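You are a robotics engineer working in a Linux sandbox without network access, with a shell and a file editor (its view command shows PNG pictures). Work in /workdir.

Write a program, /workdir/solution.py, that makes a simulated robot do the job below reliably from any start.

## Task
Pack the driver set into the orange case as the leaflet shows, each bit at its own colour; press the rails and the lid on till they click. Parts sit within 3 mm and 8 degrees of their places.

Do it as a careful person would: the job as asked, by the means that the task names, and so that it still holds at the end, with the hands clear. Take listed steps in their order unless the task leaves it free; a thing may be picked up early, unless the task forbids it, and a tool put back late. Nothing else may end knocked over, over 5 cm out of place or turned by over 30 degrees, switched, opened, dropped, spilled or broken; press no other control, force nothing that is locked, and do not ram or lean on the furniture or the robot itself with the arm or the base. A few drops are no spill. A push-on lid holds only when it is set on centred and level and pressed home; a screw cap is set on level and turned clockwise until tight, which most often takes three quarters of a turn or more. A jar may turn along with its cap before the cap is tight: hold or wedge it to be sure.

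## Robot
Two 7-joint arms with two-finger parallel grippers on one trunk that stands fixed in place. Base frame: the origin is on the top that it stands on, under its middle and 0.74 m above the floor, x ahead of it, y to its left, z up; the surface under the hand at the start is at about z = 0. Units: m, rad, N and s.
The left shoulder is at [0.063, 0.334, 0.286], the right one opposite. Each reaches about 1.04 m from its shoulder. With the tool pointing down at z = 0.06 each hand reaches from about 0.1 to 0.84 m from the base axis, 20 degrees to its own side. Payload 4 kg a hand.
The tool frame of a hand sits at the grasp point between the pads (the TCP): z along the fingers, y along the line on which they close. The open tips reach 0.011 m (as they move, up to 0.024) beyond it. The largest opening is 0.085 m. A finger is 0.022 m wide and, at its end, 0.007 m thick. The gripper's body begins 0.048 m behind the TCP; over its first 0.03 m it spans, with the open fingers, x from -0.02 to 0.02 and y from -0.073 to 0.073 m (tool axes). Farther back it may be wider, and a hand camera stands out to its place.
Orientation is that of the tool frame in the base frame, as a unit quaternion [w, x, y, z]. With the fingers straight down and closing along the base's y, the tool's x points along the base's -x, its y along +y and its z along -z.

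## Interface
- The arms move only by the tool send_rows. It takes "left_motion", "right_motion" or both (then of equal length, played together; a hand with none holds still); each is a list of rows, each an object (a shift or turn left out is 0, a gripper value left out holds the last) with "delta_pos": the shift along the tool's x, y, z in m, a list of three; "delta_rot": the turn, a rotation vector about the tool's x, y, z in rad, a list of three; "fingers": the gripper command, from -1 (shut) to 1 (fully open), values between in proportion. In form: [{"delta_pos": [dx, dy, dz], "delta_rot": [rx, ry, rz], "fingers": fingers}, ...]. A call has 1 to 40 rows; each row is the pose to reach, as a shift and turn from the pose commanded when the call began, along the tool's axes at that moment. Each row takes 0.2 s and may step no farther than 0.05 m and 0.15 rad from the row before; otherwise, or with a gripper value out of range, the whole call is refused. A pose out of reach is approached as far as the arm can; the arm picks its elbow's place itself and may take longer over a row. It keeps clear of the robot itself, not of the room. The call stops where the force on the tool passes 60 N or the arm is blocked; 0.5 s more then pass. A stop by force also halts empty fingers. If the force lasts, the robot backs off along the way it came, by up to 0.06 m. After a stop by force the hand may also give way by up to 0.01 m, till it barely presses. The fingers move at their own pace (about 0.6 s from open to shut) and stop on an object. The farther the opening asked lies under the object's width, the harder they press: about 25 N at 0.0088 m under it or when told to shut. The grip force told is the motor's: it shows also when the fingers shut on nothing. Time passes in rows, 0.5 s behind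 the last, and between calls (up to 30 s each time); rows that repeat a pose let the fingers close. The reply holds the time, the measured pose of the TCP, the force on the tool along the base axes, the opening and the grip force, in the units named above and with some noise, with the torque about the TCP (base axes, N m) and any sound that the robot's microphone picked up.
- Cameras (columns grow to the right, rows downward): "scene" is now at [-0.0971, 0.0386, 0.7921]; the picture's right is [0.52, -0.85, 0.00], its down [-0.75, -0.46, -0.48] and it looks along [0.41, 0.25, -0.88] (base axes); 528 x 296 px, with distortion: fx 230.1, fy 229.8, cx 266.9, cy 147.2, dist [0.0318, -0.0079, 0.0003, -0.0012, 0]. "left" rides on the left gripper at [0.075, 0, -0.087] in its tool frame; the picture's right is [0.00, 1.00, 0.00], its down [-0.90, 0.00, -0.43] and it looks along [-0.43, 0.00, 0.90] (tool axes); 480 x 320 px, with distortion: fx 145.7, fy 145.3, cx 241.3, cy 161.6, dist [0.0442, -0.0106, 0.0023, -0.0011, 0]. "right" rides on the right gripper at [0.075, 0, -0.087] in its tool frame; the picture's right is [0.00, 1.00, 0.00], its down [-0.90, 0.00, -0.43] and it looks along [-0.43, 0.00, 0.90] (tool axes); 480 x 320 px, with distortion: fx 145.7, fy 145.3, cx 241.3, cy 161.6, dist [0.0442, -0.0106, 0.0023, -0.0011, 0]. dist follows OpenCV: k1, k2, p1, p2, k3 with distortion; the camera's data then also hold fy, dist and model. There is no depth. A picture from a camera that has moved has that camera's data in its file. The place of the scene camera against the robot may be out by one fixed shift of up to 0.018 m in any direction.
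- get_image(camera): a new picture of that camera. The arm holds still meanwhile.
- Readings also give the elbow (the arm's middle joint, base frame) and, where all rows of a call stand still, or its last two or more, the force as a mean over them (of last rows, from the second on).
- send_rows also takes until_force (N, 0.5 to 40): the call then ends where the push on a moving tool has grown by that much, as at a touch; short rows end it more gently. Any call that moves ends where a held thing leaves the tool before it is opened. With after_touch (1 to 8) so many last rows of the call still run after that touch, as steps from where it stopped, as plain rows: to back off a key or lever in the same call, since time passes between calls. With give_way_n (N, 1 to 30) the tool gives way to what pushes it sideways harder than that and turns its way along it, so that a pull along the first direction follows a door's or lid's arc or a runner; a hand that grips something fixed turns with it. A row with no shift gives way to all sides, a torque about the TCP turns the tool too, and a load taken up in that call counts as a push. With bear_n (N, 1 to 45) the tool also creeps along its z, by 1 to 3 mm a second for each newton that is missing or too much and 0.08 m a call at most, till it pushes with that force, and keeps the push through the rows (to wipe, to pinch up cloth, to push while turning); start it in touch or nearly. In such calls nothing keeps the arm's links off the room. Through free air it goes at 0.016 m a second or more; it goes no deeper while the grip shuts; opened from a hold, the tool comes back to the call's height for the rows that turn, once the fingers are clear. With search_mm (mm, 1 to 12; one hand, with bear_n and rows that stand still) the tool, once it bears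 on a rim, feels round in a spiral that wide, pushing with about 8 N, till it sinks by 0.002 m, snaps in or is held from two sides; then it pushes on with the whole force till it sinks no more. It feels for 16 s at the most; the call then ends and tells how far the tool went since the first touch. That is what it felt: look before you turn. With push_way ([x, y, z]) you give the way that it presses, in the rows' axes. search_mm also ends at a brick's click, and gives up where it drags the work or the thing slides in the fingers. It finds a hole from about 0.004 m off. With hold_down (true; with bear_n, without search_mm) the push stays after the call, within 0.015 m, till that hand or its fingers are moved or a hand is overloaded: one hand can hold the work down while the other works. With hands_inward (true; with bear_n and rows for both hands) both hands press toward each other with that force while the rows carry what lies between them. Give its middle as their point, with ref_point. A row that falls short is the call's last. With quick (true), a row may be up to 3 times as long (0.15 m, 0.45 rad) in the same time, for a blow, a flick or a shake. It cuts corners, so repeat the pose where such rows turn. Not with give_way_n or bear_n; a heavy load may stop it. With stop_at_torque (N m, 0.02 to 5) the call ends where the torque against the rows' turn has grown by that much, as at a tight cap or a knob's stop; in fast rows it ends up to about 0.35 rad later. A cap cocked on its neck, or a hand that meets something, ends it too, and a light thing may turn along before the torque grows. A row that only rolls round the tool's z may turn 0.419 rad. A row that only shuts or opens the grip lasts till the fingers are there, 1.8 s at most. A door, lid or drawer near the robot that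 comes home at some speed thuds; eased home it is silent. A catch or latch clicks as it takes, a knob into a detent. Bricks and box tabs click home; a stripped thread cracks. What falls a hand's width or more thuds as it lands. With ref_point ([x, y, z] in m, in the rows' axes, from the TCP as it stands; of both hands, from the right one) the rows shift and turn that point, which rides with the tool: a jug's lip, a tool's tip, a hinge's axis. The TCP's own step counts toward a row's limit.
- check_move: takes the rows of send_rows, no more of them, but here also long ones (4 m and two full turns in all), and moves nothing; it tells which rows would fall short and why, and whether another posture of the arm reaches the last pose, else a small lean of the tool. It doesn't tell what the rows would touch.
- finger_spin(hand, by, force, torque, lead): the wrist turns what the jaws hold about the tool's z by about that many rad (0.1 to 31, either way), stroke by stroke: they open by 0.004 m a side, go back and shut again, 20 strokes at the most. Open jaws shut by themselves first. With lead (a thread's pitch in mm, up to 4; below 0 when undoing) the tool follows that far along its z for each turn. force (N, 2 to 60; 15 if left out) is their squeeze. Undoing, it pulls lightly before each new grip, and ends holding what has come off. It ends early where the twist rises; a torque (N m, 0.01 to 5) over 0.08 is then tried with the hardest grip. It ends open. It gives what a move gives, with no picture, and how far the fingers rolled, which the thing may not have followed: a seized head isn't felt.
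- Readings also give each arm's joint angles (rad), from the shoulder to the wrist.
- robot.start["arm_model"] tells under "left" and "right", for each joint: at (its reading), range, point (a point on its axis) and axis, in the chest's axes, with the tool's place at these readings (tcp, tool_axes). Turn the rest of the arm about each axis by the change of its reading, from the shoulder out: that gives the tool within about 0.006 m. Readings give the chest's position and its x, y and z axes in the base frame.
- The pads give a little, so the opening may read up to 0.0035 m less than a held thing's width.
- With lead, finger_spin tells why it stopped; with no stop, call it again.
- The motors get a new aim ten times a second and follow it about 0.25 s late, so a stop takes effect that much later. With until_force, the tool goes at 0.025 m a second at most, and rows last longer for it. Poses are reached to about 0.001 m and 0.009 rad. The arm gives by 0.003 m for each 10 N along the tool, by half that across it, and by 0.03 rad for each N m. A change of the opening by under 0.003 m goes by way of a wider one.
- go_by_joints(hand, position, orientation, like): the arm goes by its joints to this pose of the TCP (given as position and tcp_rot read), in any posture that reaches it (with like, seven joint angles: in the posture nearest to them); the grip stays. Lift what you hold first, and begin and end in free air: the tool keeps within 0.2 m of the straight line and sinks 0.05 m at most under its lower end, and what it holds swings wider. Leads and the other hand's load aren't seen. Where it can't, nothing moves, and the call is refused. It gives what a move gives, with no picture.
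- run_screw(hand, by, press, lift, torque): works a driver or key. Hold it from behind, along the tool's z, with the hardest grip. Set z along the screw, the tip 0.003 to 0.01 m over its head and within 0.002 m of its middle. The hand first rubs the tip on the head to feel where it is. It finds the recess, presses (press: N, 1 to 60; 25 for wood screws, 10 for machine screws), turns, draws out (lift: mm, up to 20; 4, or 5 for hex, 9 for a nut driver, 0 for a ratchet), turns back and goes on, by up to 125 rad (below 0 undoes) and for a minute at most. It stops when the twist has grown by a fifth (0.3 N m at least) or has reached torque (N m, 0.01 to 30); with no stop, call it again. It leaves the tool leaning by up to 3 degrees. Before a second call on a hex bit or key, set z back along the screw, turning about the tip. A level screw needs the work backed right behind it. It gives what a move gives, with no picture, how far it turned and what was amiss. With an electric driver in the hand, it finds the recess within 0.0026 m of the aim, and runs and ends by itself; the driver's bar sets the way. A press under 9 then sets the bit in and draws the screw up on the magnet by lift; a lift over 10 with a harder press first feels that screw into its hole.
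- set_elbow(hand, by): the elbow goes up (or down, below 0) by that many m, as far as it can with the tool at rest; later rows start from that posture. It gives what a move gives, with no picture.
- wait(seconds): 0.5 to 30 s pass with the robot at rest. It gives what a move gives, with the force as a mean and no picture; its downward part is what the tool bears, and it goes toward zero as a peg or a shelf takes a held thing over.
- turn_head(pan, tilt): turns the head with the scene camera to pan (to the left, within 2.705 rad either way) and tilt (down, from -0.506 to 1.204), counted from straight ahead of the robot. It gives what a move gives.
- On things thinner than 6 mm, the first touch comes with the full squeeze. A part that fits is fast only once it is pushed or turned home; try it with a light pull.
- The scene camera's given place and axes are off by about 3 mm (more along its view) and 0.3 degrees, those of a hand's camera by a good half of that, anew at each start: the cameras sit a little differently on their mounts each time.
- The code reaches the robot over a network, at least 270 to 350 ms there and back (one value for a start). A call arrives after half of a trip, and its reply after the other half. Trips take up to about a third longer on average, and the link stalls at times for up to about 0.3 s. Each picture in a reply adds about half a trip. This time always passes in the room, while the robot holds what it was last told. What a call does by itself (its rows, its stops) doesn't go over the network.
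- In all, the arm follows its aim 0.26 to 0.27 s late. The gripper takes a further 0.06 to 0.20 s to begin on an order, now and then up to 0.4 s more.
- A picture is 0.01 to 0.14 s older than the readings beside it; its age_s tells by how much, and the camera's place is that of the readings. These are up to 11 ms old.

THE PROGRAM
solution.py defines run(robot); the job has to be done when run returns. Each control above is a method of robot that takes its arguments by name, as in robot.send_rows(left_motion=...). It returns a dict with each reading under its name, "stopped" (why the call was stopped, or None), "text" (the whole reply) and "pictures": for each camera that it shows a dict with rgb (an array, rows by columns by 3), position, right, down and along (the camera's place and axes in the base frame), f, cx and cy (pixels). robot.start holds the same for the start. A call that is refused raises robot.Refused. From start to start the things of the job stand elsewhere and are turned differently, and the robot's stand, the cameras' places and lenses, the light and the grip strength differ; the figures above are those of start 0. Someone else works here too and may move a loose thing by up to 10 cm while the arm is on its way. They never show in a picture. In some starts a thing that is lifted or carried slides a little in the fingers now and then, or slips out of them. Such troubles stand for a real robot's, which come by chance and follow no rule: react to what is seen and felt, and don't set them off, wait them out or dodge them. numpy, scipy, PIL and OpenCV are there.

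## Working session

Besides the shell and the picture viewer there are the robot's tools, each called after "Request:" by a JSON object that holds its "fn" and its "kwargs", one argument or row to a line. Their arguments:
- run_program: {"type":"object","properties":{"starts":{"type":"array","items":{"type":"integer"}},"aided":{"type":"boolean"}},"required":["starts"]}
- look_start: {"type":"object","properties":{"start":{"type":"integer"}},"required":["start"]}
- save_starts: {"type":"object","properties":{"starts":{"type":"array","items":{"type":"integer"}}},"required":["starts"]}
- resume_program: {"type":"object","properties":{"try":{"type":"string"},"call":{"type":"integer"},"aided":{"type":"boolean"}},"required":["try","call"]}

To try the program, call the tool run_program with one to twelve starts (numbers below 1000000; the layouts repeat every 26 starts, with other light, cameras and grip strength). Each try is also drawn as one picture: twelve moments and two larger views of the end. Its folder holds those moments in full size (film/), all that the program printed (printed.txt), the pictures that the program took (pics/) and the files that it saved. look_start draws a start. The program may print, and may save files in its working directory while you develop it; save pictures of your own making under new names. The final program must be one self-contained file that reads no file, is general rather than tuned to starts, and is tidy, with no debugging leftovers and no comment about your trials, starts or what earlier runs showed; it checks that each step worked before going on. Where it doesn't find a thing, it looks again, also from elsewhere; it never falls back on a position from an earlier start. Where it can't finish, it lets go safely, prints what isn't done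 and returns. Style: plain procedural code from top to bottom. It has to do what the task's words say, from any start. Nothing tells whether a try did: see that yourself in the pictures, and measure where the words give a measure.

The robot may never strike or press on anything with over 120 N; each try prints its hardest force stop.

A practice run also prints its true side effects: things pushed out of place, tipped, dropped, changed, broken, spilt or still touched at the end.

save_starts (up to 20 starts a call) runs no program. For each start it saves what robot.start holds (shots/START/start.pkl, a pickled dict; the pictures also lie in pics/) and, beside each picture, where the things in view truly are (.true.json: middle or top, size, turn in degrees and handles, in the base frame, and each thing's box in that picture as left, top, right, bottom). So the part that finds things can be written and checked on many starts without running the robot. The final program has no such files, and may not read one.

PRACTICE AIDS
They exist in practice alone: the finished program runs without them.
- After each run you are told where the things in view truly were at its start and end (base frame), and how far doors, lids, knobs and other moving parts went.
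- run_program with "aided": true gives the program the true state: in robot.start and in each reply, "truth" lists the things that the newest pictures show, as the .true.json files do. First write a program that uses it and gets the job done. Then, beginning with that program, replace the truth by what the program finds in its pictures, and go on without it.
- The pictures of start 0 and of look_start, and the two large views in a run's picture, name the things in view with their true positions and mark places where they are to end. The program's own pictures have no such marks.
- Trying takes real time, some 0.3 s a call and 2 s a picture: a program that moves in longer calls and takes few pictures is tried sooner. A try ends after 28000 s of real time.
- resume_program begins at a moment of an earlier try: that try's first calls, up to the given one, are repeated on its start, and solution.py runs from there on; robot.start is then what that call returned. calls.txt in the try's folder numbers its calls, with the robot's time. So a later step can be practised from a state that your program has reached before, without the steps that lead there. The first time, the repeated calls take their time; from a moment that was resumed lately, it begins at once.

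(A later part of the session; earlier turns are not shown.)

View /workdir/tmp/a.png

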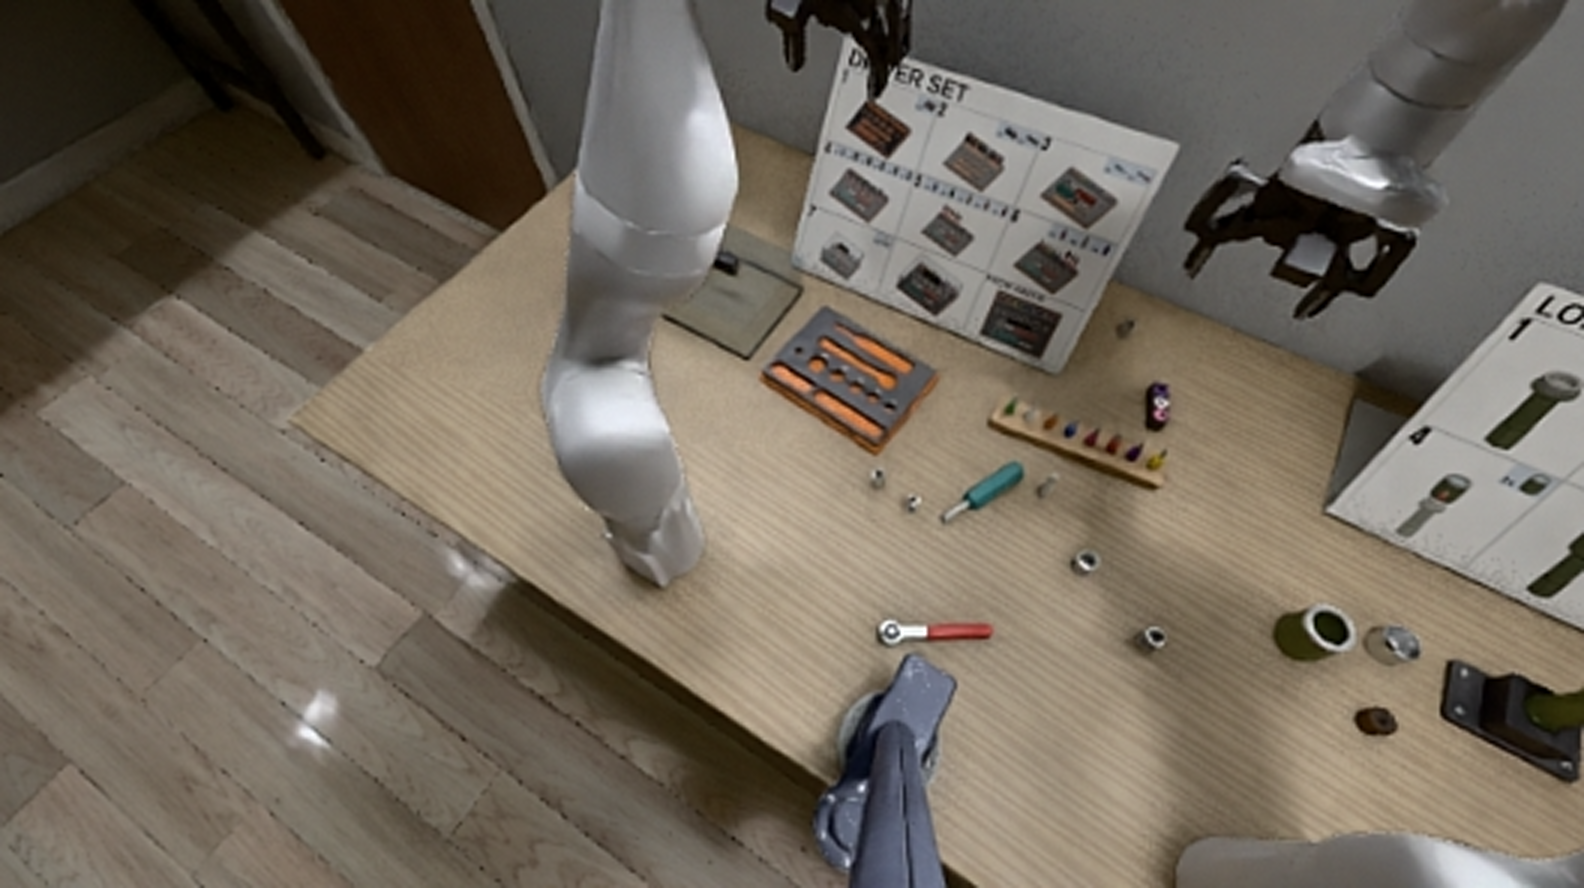

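View /workdir/tmp/b.png

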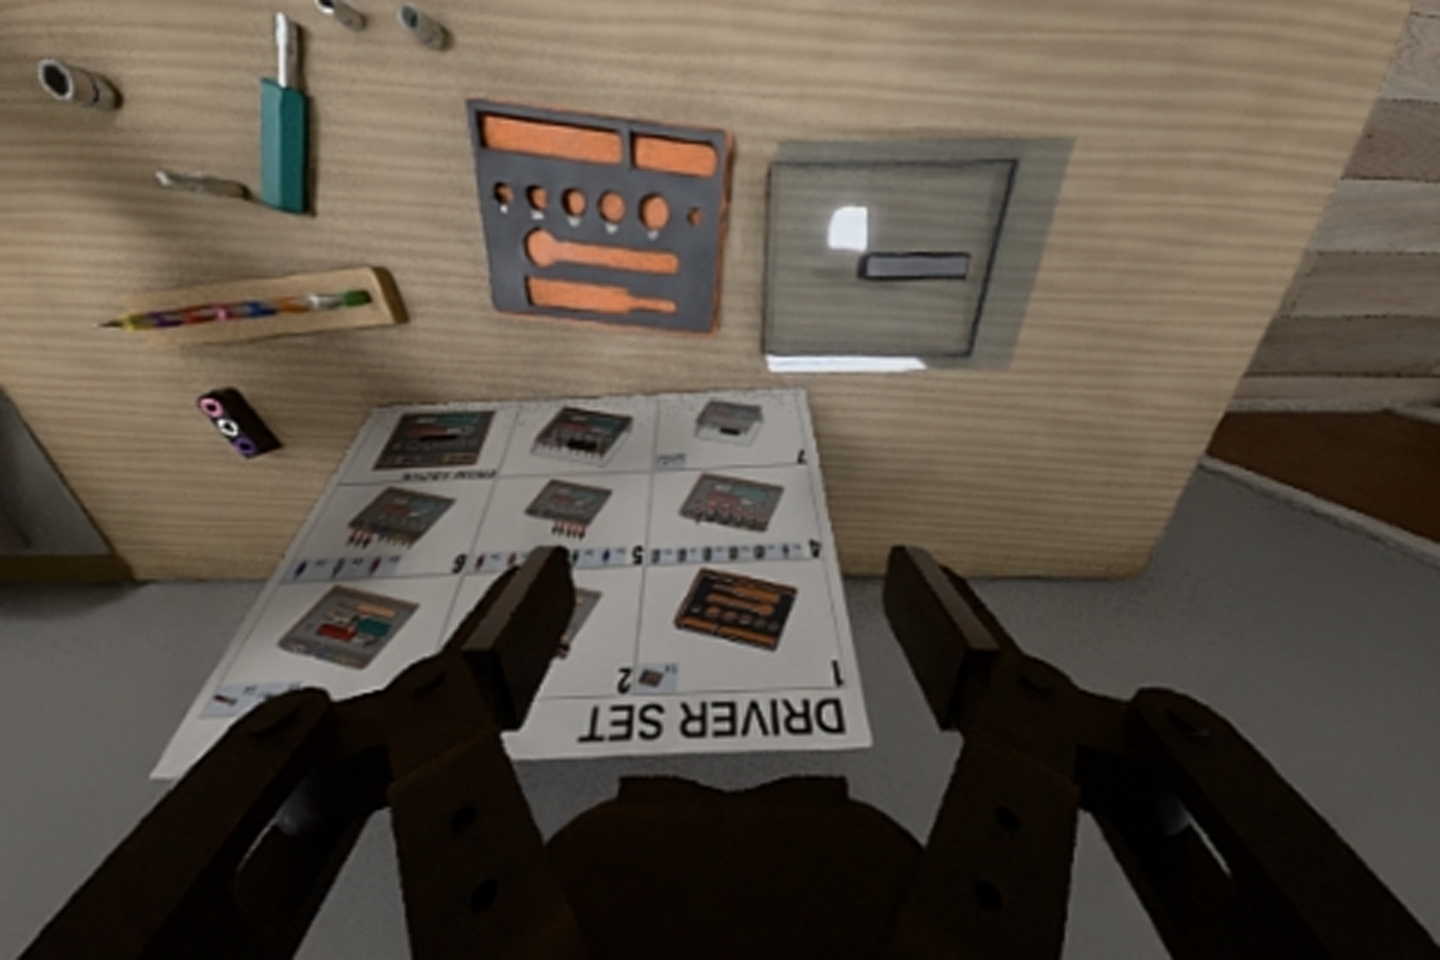

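View /workdir/tmp/c.png

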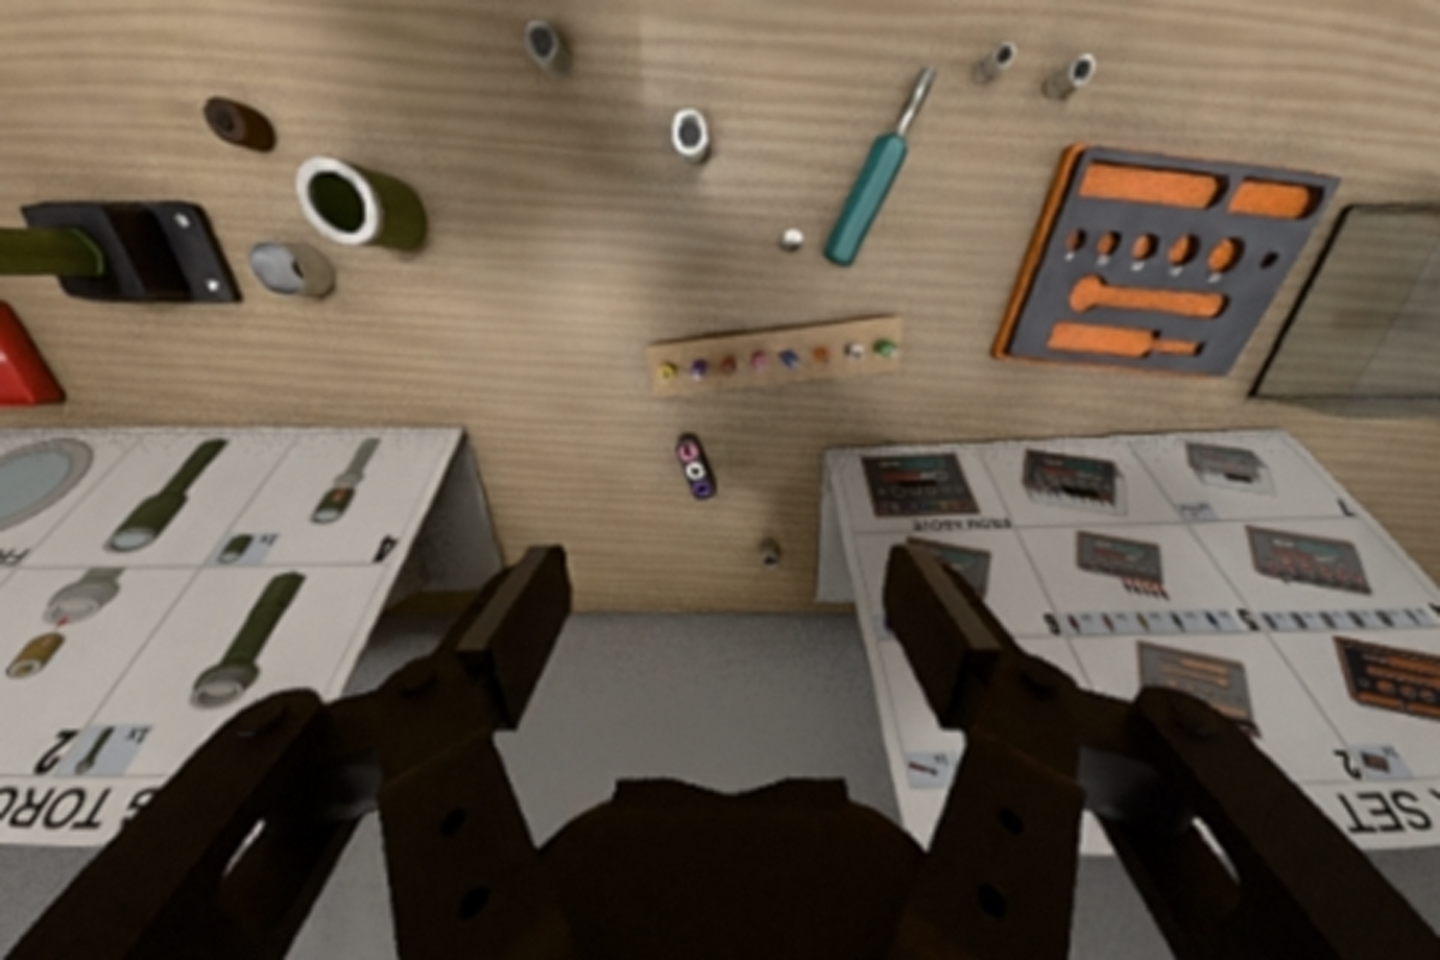

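```bash
cd /workdir; python3 - <<'E'
import cv2,numpy as np
for k,r in enumerate([range(1,10),range(10,19)]):
    ims=[cv2.resize(cv2.imread(f'shots/{s}/pics/000_scene.png'),None,fx=1.25,fy=1.25,interpolation=cv2.INTER_CUBIC) for s in r]
    for s,im in zip(r,ims): cv2.putText(im,str(s),(5,25),0,0.8,(0,255,255),2)
    cv2.imwrite(f'tmp/m{k}.png',np.vstack([np.hstack(ims[i:i+3]) for i in (0,3,6)]))
E
```

```text
(no output)
```

View /workdir/tmp/m0.png

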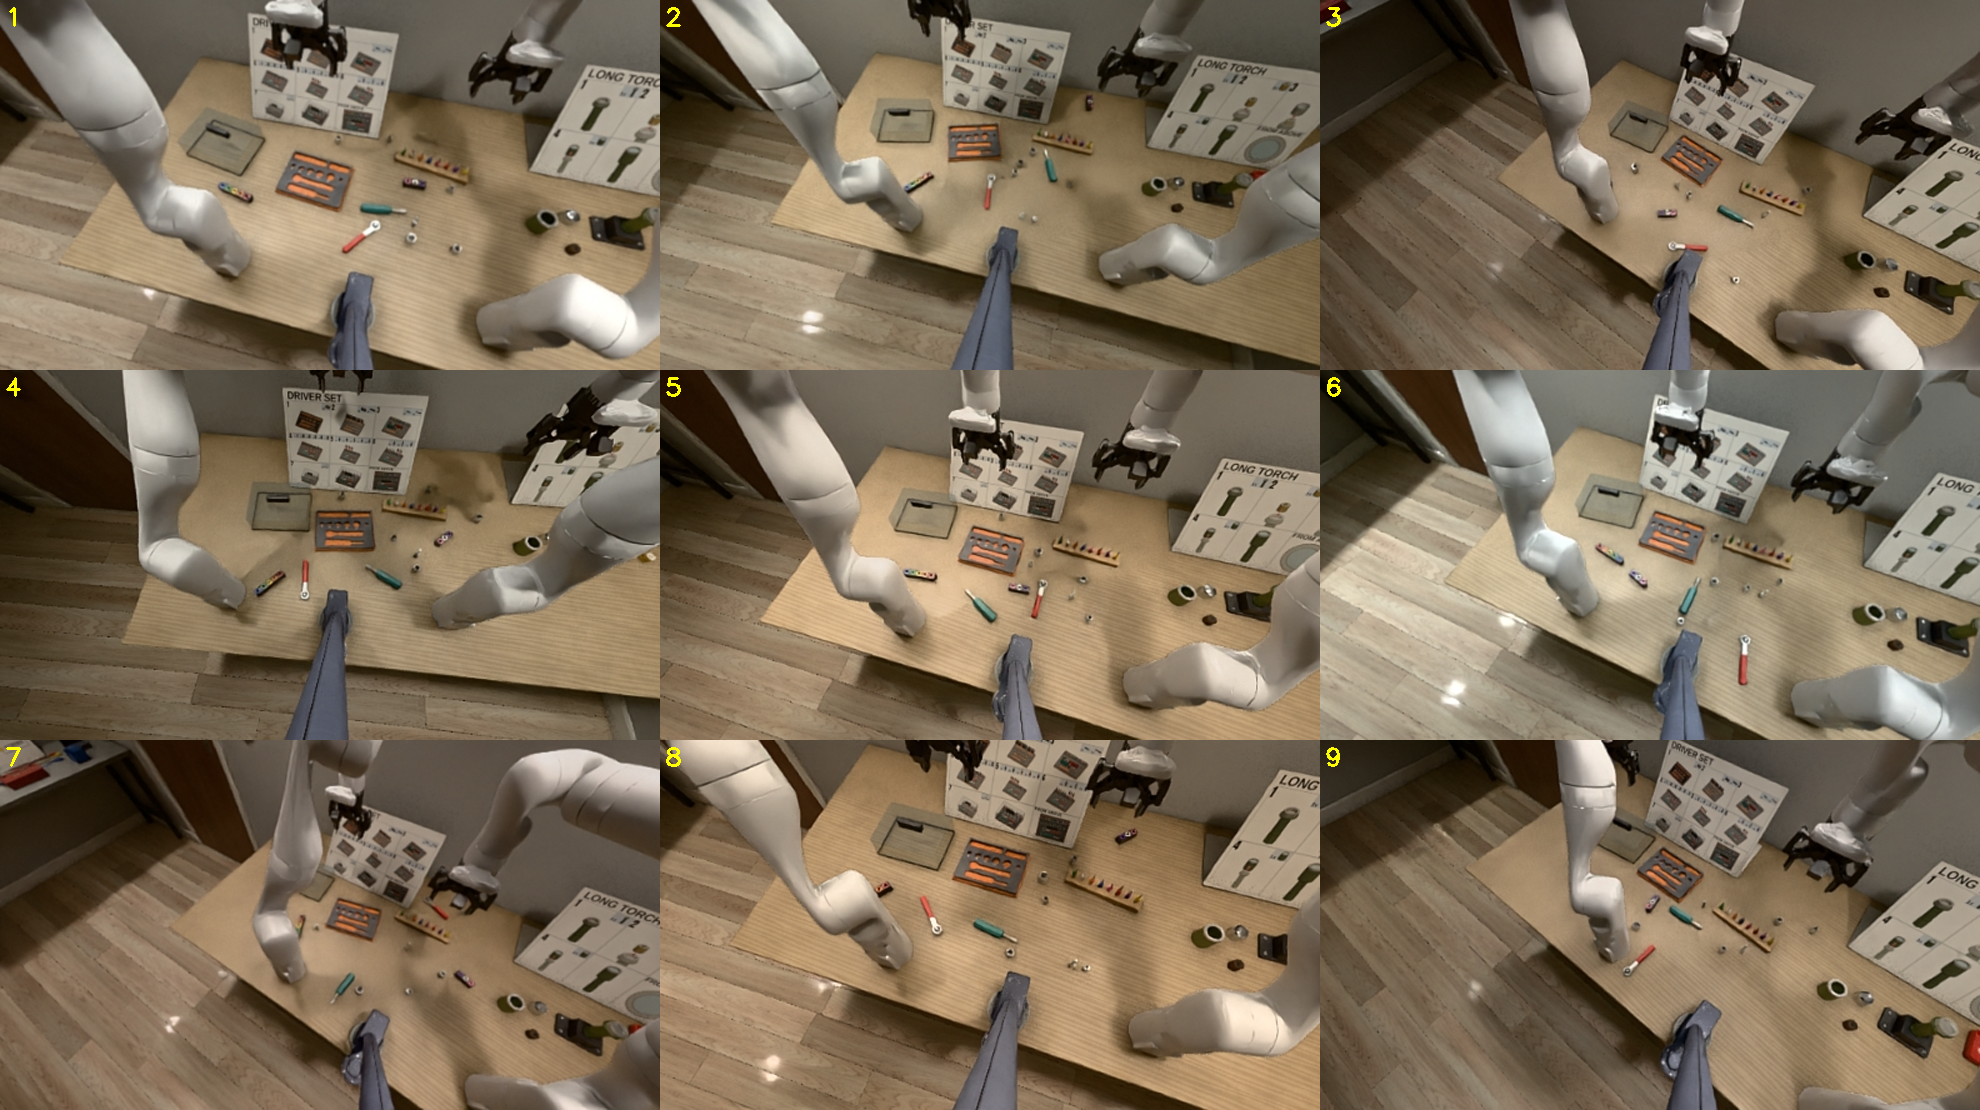

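View /workdir/tmp/m1.png

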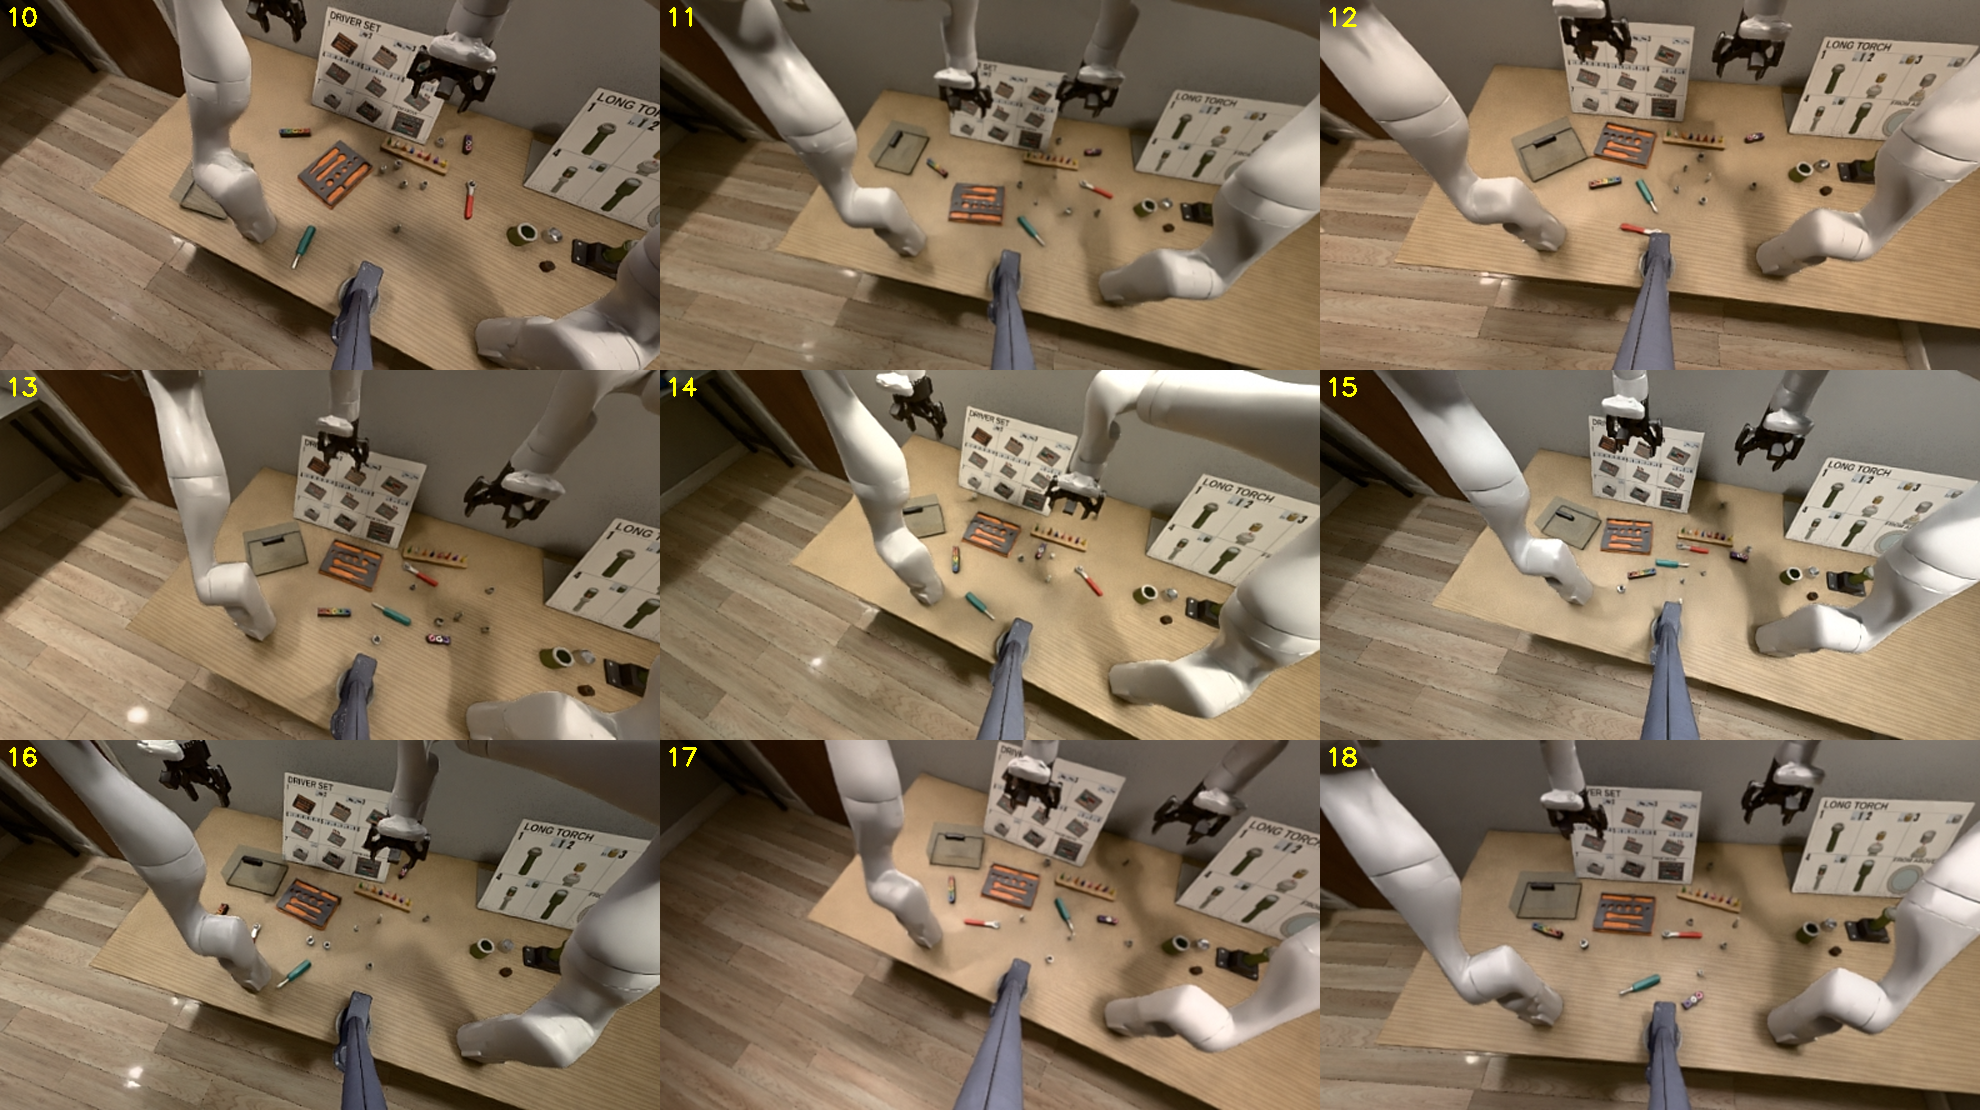

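Request:
{"fn": "save_starts", "kwargs": {
  "starts": [20,21,22,23,24,25]
}}

```text
shots/20: start.pkl, pics/000_scene.true.json, pics/000_right.true.json, pics/000_left.true.json
shots/21: start.pkl, pics/000_scene.true.json, pics/000_right.true.json, pics/000_left.true.json
shots/22: start.pkl, pics/000_scene.true.json, pics/000_right.true.json, pics/000_left.true.json
shots/23: start.pkl, pics/000_scene.true.json, pics/000_right.true.json, pics/000_left.true.json
shots/24: start.pkl, pics/000_scene.true.json, pics/000_right.true.json, pics/000_left.true.json
shots/25: start.pkl, pics/000_scene.true.json, pics/000_right.true.json, pics/000_left.true.json
```

```bash
cd /workdir; cat > cam.py <<'E'
import numpy as np, cv2
def KD(p):
    return np.array([[p['f'],0,p['cx']],[0,p.get('fy',p['f']),p['cy']],[0,0,1.]]), np.array(p.get('dist',[0]*5),float)
def RC(p): return np.array([p['right'],p['down'],p['along']],float), np.array(p['position'],float)
def rays(p,uv):
    K,D=KD(p); R,C=RC(p)
    n=cv2.undistortPointsIter(np.array(uv,float).reshape(-1,1,2),K,D,None,None,(3,30,1e-8)).reshape(-1,2)
    return np.c_[n,np.ones(len(n))]@R
def onz(p,uv,z):
    d=rays(p,uv); C=RC(p)[1]
    return C+d*((z-C[2])/d[:,2])[:,None]
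def proj(p,X):
    K,D=KD(p); R,C=RC(p)
    q=(np.array(X,float)-C)@R.T
    x=q[...,0]/q[...,2]; y=q[...,1]/q[...,2]; r=x*x+y*y
    k=1+D[0]*r+D[1]*r*r+D[4]*r**3
    xd=x*k+2*D[2]*x*y+D[3]*(r+2*x*x); yd=y*k+D[2]*(r+2*y*y)+2*D[3]*x*y
    uv=np.stack([K[0,0]*xd+K[0,2],K[1,1]*yd+K[1,2]],-1)
    uv[(q[...,2]<=0.005)|(r>4.6)]=-1000
    return uv
def tri(ps,uvs):
    A=np.zeros((3,3));b=np.zeros(3)
    for p,uv in zip(ps,uvs):
        d=rays(p,[uv])[0]; d/=np.linalg.norm(d); M=np.eye(3)-np.outer(d,d); A+=M; b+=M@RC(p)[1]
    return np.linalg.solve(A,b)
E
python3 - <<'E'
from cam import *
import pickle
P=pickle.load(open('shots/0/start.pkl','rb'))['pictures']
print(onz(P['scene'],[(793/3,262/3),(1058/3,372/3)],0))
print(tri([P['scene'],P['left']],[(1180/3,143/3),(152/3,777/3)]))
print(tri([P['scene'],P['left']],[(846/3,35/3),(872/3,745/3)]))
print(onz(P['left'],[(806/3,390/3),(375/3,406/3),(1145/3,578/3),(100/3,580/3)],0))
E
```

```text
[[0.53347677 0.43900685 0.        ]
 [0.55254569 0.02023921 0.        ]]
[0.68732705 0.02630383 0.26684564]
[0.71015525 0.4652678  0.23859553]
[[ 5.14741345e-01  4.44737383e-01  0.00000000e+00]
 [ 5.32260188e-01  1.88923820e-02  0.00000000e+00]
 [ 7.40639853e-01  8.61433288e-01  0.00000000e+00]
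 [ 7.39703251e-01 -3.58984086e-01  5.55111512e-17]]
```

```bash
cd /workdir; cat > lib0.py <<'E'
import numpy as np, cv2, pickle
from scipy.spatial.transform import Rotation as Rot
S={}
def note(r):
    S['r']=r; return r
def pose(h):
    r=S['r']; q=r[h+'_tcp_rot']
    return np.array(r[h+'_position']), Rot.from_quat([q[1],q[2],q[3],q[0]]).as_matrix()
def down(yaw=0,pitch=0):
    return Rot.from_euler('z',yaw).as_matrix()@Rot.from_euler('y',-pitch).as_matrix()@np.diag([-1.,1,-1])
def move(robot,h,p,R,g=None,step=0.045,**kw):
    while True:
        p0,R0=pose(h)
        d=R0.T@(np.array(p)-p0); w=Rot.from_matrix(R0.T@R).as_rotvec()
        n=int(max(1,np.ceil(np.linalg.norm(d)/step),np.ceil(np.linalg.norm(w)/0.14)))
        rows=[{'delta_pos':list(d*k/n),'delta_rot':list(w*k/n)} for k in range(1,min(n,40)+1)]
        if g is not None:
            for r in rows: r['fingers']=g
        r=note(robot.send_rows(**{h+'_motion':rows},**kw))
        if r['stopped']: print('STOP',r['stopped'])
        if n<=40 or r['stopped']: return r
CAM=np.array([0.075,0,-0.087])
def camat(robot,h,c,R):
    return move(robot,h,np.array(c)-R@CAM,R)
E
cat lib0.py > solution.py; cat >> solution.py <<'E'
def run(robot):
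    note(robot.start)
    print([a for a in dir(robot) if not a.startswith('_')])
    print(robot.start.get('truth'))
    out=[]
    R=down(0,np.radians(30))
    n=np.array([-0.82,0,0.57])
    first=True
    for t in (0.72,0.44,0.16):
        for y in (0.375,0.235,0.095)[::1 if t!=0.44 else -1]:
            c=np.array([0.525+0.175*t,y,0.255*t])+n*0.155
            r=camat(robot,'left',c,R)
            if first:
                print(r['text']); print({k:v for k,v in r.items() if k not in('pictures','text')}); print(r['pictures'].keys()); first=False
                move(robot,'right',[0.4,-0.3,0.3],down())
            r=note(robot.get_image(camera='left'))
            out.append(r)
    print(r['text'])
    r=robot.check_move(left_motion=[{'delta_pos':[0,0,-2.]}]); print(r)
    move(robot,'left',[0.35,0.2,0.25],down())
    for c in [(0.382,0.263,0.17),(0.39,0.47,0.2),(0.25,0.4,0.3)]:
        camat(robot,'left',c,down(0,np.radians(-25)))
        out.append(note(robot.get_image(camera='left')))
    pickle.dump(out,open('out.pkl','wb'))
E
```

```text
(no output)
```

Request:
{"fn": "run_program", "kwargs": {
  "starts": [0],
  "aided": true
}}

```text
start 0: the program crashed; ended at 5 s after 3 calls; force stops 0; side effects: kit leaflet is still touched; picture: runs/004_start0/film.png
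truly, at the start (base frame, m): orange driver case middle [0.382, 0.263, 0.01], turned 84.0 degrees; red collar bit middle [0.449, -0.074, 0.033], turned -84.0 degrees; orange collar bit middle [0.44, 0.003, 0.033], turned -84.0 degrees; yellow collar bit middle [0.455, -0.126, 0.033], turned -84.0 degrees; green collar bit middle [0.435, 0.055, 0.033], turned -84.0 degrees; blue collar bit middle [0.443, -0.023, 0.033], turned -84.0 degrees; purple collar bit middle [0.452, -0.1, 0.033], turned -84.0 degrees; white collar bit middle [0.438, 0.029, 0.033], turned -84.0 degrees; pink collar bit middle [0.446, -0.049, 0.033], turned -84.0 degrees; eight millimetre socket middle [0.256, 0.101, 0.014], turned 38.0 degrees; ten millimetre socket middle [0.263, 0.153, 0.014], turned -159.0 degrees; twelve millimetre socket middle [0.649, -0.03, 0.014], turned -174.0 degrees; fourteen millimetre socket middle [0.249, -0.194, 0.014], turned -104.0 degrees; seventeen millimetre socket middle [0.293, -0.102, 0.014], turned -145.0 degrees; extension bar middle [0.357, -0.028, 0.027], turned -70.0 degrees; ratchet middle [0.133, 0.009, 0.012], turned -56.0 degrees
truly, at the end (base frame, m): orange driver case middle [0.382, 0.263, 0.01], turned 84.0 degrees; red collar bit middle [0.449, -0.074, 0.033], turned -84.0 degrees; orange collar bit middle [0.44, 0.003, 0.033], turned -84.0 degrees; yellow collar bit middle [0.455, -0.126, 0.033], turned -84.0 degrees; green collar bit middle [0.435, 0.055, 0.033], turned -84.0 degrees; blue collar bit middle [0.443, -0.023, 0.033], turned -84.0 degrees; purple collar bit middle [0.452, -0.1, 0.033], turned -84.0 degrees; white collar bit middle [0.438, 0.029, 0.033], turned -84.0 degrees; pink collar bit middle [0.446, -0.049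, 0.033], turned -84.0 degrees; eight millimetre socket middle [0.256, 0.101, 0.014], turned 38.0 degrees; ten millimetre socket middle [0.263, 0.153, 0.014], turned -159.0 degrees; twelve millimetre socket middle [0.649, -0.03, 0.014], turned -174.0 degrees; fourteen millimetre socket middle [0.249, -0.194, 0.014], turned -104.0 degrees; seventeen millimetre socket middle [0.293, -0.102, 0.014], turned -145.0 degrees; extension bar middle [0.357, -0.028, 0.027], turned -70.0 degrees; ratchet middle [0.133, 0.009, 0.012], turned -56.0 degrees
.012, 0.012, 0.05], 'yaw': -84.0, 'tilt': 0, 'foot_top_z': [0.008, 0.058]}, {'name': 'green collar bit', 'centre': [0.435, 0.055, 0.033], 'size': [0.012, 0.012, 0.05], 'yaw': -84.0, 'tilt': 0, 'foot_top_z': [0.008, 0.058]}, {'name': 'blue collar bit', 'centre': [0.443, -0.023, 0.033], 'size': [0.012, 0.012, 0.05], 'yaw': -84.0, 'tilt': 0, 'foot_top_z': [0.008, 0.058]}, {'name': 'purple collar bit', 'centre': [0.452, -0.1, 0.033], 'size': [0.012, 0.012, 0.05], 'yaw': -84.0, 'tilt': 0, 'foot_top_z': [0.008, 0.058]}, {'name': 'white collar bit', 'centre': [0.438, 0.029, 0.033], 'size': [0.012, 0.012, 0.05], 'yaw': -84.0, 'tilt': 0, 'foot_top_z': [0.008, 0.058]}, {'name': 'pink collar bit', 'centre': [0.446, -0.049, 0.033], 'size': [0.012, 0.012, 0.05], 'yaw': -84.0, 'tilt': 0, 'foot_top_z': [0.008, 0.058]}, {'name': 'eight millimetre socket', 'centre': [0.256, 0.101, 0.014], 'size': [0.013, 0.013, 0.027], 'yaw': 38.0, 'tilt': 0, 'foot_top_z': [0.0, 0.027]}, {'name': 'ten millimetre socket', 'centre': [0.263, 0.153, 0.014], 'size': [0.015, 0.015, 0.027], 'yaw': -159.0, 'tilt': 0, 'foot_top_z': [0.0, 0.027]}, {'name': 'twelve millimetre socket', 'centre': [0.649, -0.03, 0.014], 'size': [0.017, 0.017, 0.027], 'yaw': -174.0, 'tilt': 0, 'foot_top_z':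 [0.0, 0.027]}, {'name': 'fourteen millimetre socket', 'centre': [0.249, -0.194, 0.014], 'size': [0.02, 0.02, 0.027], 'yaw': -104.0, 'tilt': 0, 'foot_top_z': [0.0, 0.027]}, {'name': 'seventeen millimetre socket', 'centre': [0.293, -0.102, 0.014], 'size': [0.023, 0.023, 0.027], 'yaw': -145.0, 'tilt': 0, 'foot_top_z': [0.0, 0.027]}, {'name': 'extension bar', 'centre': [0.357, -0.028, 0.027], 'size': [0.013, 0.013, 0.054], 'yaw': -70.0, 'tilt': 0, 'foot_top_z': [0.0, 0.054]}, {'name': 'ratchet', 'centre': [0.133, 0.009, 0.012], 'size': [0.125, 0.025, 0.023], 'yaw': -56.0, 'tilt': 0, 'foot_top_z': [0.0, 0.023]}]}
dict_keys([])
Traceback (most recent call last):
  File "solution.py", line 36, in run
    r=camat(robot,'left',c,R)
  File "solution.py", line 24, in camat
    return move(robot,h,np.array(c)-R@CAM,R)
  File "solution.py", line 13, in move
    p0,R0=pose(h)
          ~~~~^^^
  File "solution.py", line 7, in pose
    r=S['r']; q=r[h+'_tcp_rot']
                ~^^^^^^^^^^^^^^
KeyError: 'left_tcp_rot'
```

```bash
cd /workdir; ls -R runs/004_start0; cut -c1-1500 runs/004_start0/printed.txt; cat runs/004_start0/calls.txt | cut -c1-300
```

```text
runs/004_start0:
calls.txt
film
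film.png
pics
printed.txt
solution.py

runs/004_start0/film:
00_0s.png
01_0s.png
02_0s.png
03_0s.png
04_0s.png
05_0s.png
06_5s.png
07_5s.png
08_5s.png
09_5s.png
10_5s.png
11_5s.png

runs/004_start0/pics:
000_left.json
000_left.png
000_right.json
000_right.png
000_scene.json
000_scene.png
003_left.json
003_left.png
['Refused', 'start']
[{'name': 'orange driver case', 'centre': [0.382, 0.263, 0.01], 'size': [0.196, 0.15, 0.02], 'yaw': 84.0, 'tilt': 0, 'foot_top_z': [0.0, 0.02]}, {'name': 'red collar bit', 'centre': [0.449, -0.074, 0.033], 'size': [0.012, 0.012, 0.05], 'yaw': -84.0, 'tilt': 0, 'foot_top_z': [0.008, 0.058]}, {'name': 'orange collar bit', 'centre': [0.44, 0.003, 0.033], 'size': [0.012, 0.012, 0.05], 'yaw': -84.0, 'tilt': 0, 'foot_top_z': [0.008, 0.058]}, {'name': 'yellow collar bit', 'centre': [0.455, -0.126, 0.033], 'size': [0.012, 0.012, 0.05], 'yaw': -84.0, 'tilt': 0, 'foot_top_z': [0.008, 0.058]}, {'name': 'green collar bit', 'centre': [0.435, 0.055, 0.033], 'size': [0.012, 0.012, 0.05], 'yaw': -84.0, 'tilt': 0, 'foot_top_z': [0.008, 0.058]}, {'name': 'blue collar bit', 'centre': [0.443, -0.023, 0.033], 'size': [0.012, 0.012, 0.05], 'yaw': -84.0, 'tilt': 0, 'foot_top_z': [0.008, 0.058]}, {'name': 'purple collar bit', 'centre': [0.452, -0.1, 0.033], 'size': [0.012, 0.012, 0.05], 'yaw': -84.0, 'tilt': 0, 'foot_top_z': [0.008, 0.058]}, {'name': 'white collar bit', 'centre': [0.438, 0.029, 0.033], 'size': [0.012, 0.012, 0.05], 'yaw': -84.0, 'tilt': 0, 'foot_top_z': [0.008, 0.058]}, {'name': 'pink collar bit', 'centre': [0.446, -0.049, 0.033], 'size': [0.012, 0.012, 0.05], 'yaw': -84.0, 'tilt': 0, 'foot_top_z': [0.008, 0.058]}, {'name': 'eight millimetre socket', 'centre': [0.256, 0.101, 0.014], 'size': [0.013, 0.013, 0.027], 'yaw': 38.0, 'tilt': 0, 'foot_top_z':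 [0.0, 0.027]}, {'name': 'ten mil
clock: 1.9
left_position: [0.6305, 0.3741, 0.2342]
left_tcp_rot: [0.258, -0.002, 0.966, 0.004]
left_ft_force: [-0.4, 0.6, -0.4]
left_torque: [0.03, 0.01, 0.07]
left_gripper_width: 0.0852
left_grip_force: 0.1
left_joint angles: [0.492, 0.469, 0.852, 1.798, -0.815, 0.63, -2.353]
left_elbow: [0.2327, 0.243, 0.6564]
right_position: [0.4533, -0.0777, 0.3206]
right_tcp_rot: [0.0, -0.001, 1.0, 0.001]
right_ft_force: [-0.2, 0.1, 0.4]
right_torque: [-0.03, -0.01, -0.04]
right_gripper_width: 0.0851
right_grip_force: 0.2
right_joint angles: [0.34, 0.405, -0.354, 1.332, 0.138, 1.428, 2.456]
right_elbow: [0.2153, -0.2814, 0.6763]
left joints allow a turn about the tool's z of: [6.283, -0.873]
chest position: [0.0001, 0.0001, 0.2857]
chest axes: [[1.0, 0.0, 0.0], [0.0, 1.0, 0.0], [0.0, 0.0, 1.0]]
head pan, tilt: [0.55, 1.07]
{'stopped': None, 'clock': 1.9, 'left_position': [0.6305, 0.3741, 0.2342], 'left_tcp_rot': [0.258, -0.002, 0.966, 0.004], 'left_ft_force': [-0.4, 0.6, -0.4], 'left_torque': [0.03, 0.01, 0.07], 'left_gripper_width': 0.0852, 'left_grip_force': 0.1, 'left_joint angles': [0.492, 0.469, 0.852, 1.798, -0.815, 0.63, -2.353], 'left_elbow': [0.2327, 0.243, 0.6564], 'right_position': [0.4533, -0.0777, 0.3206], 'right_tcp_rot': [0.0, -0.001, 1.0, 0.001], 'right_ft_force': [-0.2, 0.1, 0.4], 'right_torque': [-0.03, -0.01, -0.04], 'right_gripper_width': 0.0851, 'right_grip_force': 0.2, 'right_joint angles': [0.34, 0.405, -0.354, 1.332, 0.138, 1.428, 2.456], 'right_elbow': [0.2153, -0.2814, 0.6763], "left joints allow a turn about the tool's z of": [6.283, -0.873], 'chest position': [0.0001, 0.0001, 0.2857], 'chest axes': [[1.0, 0.0, 0.0], [0.0, 1.0, 0.0], [0.0, 0.0, 1.0]], 'head pan, tilt': [0.55, 1.07], 'truth': [{'name': 'orange driver case',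 'centre': [0.382, 0.263, 0.01], 'size': [0.196, 0.15, 0.02], 'yaw': 84.0, 'tilt': 0, 'foot_top_z': [0.0, 0.02]}, {'name': 'red collar bit', 'centre': [0.449, -0.074, 0.033], 'size': [0.012, 0.012, 0.05], 'yaw': -84.0, 'tilt': 0, 'foot_top_z': [0.008, 0.058]}, {'name': 'orange collar bit', 'centre': [0.44, 0.003, 0.033], 'size': [0.012, 0.012, 0.05], 'yaw': -84.0, 'tilt': 0, 'foot_top_z': [0.008, 0.058]}, {'name': 'yellow collar bit', 'centre': [0.455, -0.126, 0.033], 'size': [0.012, 0.012, 0.05], 'yaw': -84.0, 'tilt': 0, 'foot_top_z': [0.008, 0.058]
dict_keys([])
Traceback (most recent call last):
  File "solution.py", line 36, in run
    r=camat(robot,'left',c,R)
  File "solution.py", line 24, in camat
    return move(robot,h,np.array(c)-R@CAM,R)
  File "solution.py", line 13, in move
    p0,R0=pose(h)
          ~~~~^^^
  File "solution.py", line 7, in pose
    r=S['r']; q=r[h+'_tcp_rot']
                ~^^^^^^^^^^^^^^
KeyError: 'left_tcp_rot'
1 1.9 s send_rows
2 4.1 s send_rows
3 4.5 s get_image
```

View /workdir/runs/004_start0/film.png

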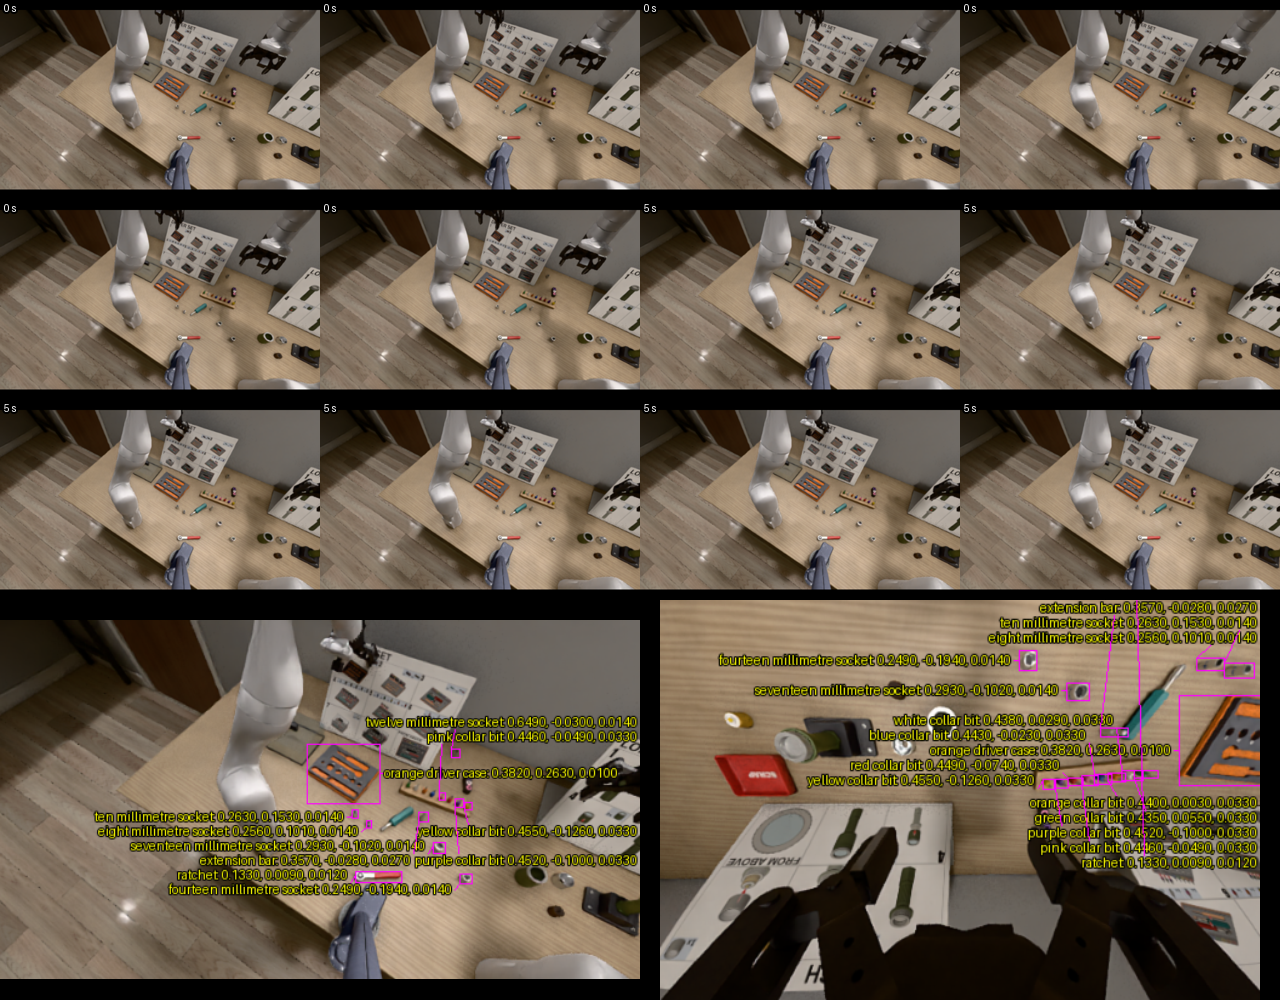

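```bash
cd /workdir; sed -i "s/    S\['r'\]=r; return r/    S.setdefault('r',{}).update(r); return r/" lib0.py solution.py; sed -i "/print(robot.start.get('truth'))/d; s/print(r\['text'\]); print({k.*first=False/first=False/" solution.py
```

```text
(no output)
```

Request:
{"fn": "run_program", "kwargs": {
  "starts": [0],
  "aided": true
}}

```text
start 0: the program crashed; ended at 25 s after 20 calls; force stops 0; side effects: none; picture: runs/005_start0/film.png
truly, at the start (base frame, m): orange driver case middle [0.382, 0.263, 0.01], turned 84.0 degrees; red collar bit middle [0.449, -0.074, 0.033], turned -84.0 degrees; orange collar bit middle [0.44, 0.003, 0.033], turned -84.0 degrees; yellow collar bit middle [0.455, -0.126, 0.033], turned -84.0 degrees; green collar bit middle [0.435, 0.055, 0.033], turned -84.0 degrees; blue collar bit middle [0.443, -0.023, 0.033], turned -84.0 degrees; purple collar bit middle [0.452, -0.1, 0.033], turned -84.0 degrees; white collar bit middle [0.438, 0.029, 0.033], turned -84.0 degrees; pink collar bit middle [0.446, -0.049, 0.033], turned -84.0 degrees; eight millimetre socket middle [0.256, 0.101, 0.014], turned 38.0 degrees; ten millimetre socket middle [0.263, 0.153, 0.014], turned -159.0 degrees; twelve millimetre socket middle [0.649, -0.03, 0.014], turned -174.0 degrees; fourteen millimetre socket middle [0.249, -0.194, 0.014], turned -104.0 degrees; seventeen millimetre socket middle [0.293, -0.102, 0.014], turned -145.0 degrees; extension bar middle [0.357, -0.028, 0.027], turned -70.0 degrees; ratchet middle [0.133, 0.009, 0.012], turned -56.0 degrees
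truly, at the end (base frame, m): orange driver case middle [0.382, 0.263, 0.01], turned 84.0 degrees; red collar bit middle [0.449, -0.074, 0.033], turned -84.0 degrees; orange collar bit middle [0.44, 0.003, 0.033], turned -84.0 degrees; yellow collar bit middle [0.455, -0.126, 0.033], turned -84.0 degrees; green collar bit middle [0.435, 0.055, 0.033], turned -84.0 degrees; blue collar bit middle [0.443, -0.023, 0.033], turned -84.0 degrees; purple collar bit middle [0.452, -0.1, 0.033], turned -84.0 degrees; white collar bit middle [0.438, 0.029, 0.033], turned -84.0 degrees; pink collar bit middle [0.446, -0.049, 0.033], turned -84.0 degrees; eight millimetre socket middle [0.256, 0.101, 0.014], turned 38.0 degrees; ten millimetre socket middle [0.263, 0.153, 0.014], turned -159.0 degrees; twelve millimetre socket middle [0.649, -0.03, 0.014], turned -174.0 degrees; fourteen millimetre socket middle [0.249, -0.194, 0.014], turned -104.0 degrees; seventeen millimetre socket middle [0.293, -0.102, 0.014], turned -145.0 degrees; extension bar middle [0.357, -0.028, 0.027], turned -70.0 degrees; ratchet middle [0.133, 0.009, 0.012], turned -56.0 degrees
['Refused', 'start']
taken
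Traceback (most recent call last):
  File "solution.py", line 42, in run
    r=robot.check_move(left_motion=[{'delta_pos':[0,0,-2.]}]); print(r)
Refused: -2.0 is not a number from -1.5 to 1.5
```

```bash
cd /workdir; cat >> cam.py <<'E'
import json,glob
def load(fn):
    p=json.load(open(fn.replace('.png','.json'))); p['rgb']=cv2.imread(fn)[:,:,::-1].copy(); p['fn']=fn; return p
def warp(p,X,interp=cv2.INTER_CUBIC):
    uv=proj(p,X).astype(np.float32)
    return cv2.remap(p['rgb'],uv[...,0],uv[...,1],interp)
def save(fn,rgb): cv2.imwrite(fn,np.ascontiguousarray(rgb[:,:,::-1]))
E
python3 - <<'E'
from cam import *
fs=sorted(glob.glob('runs/005_start0/pics/*_left.png'))[1:]
ims=[cv2.resize(load(f)['rgb'][::-1,::-1][95:235,140:340],None,fx=3.2,fy=3.2,interpolation=cv2.INTER_CUBIC) for f in fs]
ims[3:6]=ims[3:6][::-1]
save('tmp/a.png',np.vstack([np.hstack(ims[i:i+3]) for i in (0,3,6)]))
E
```

```text
(no output)
```

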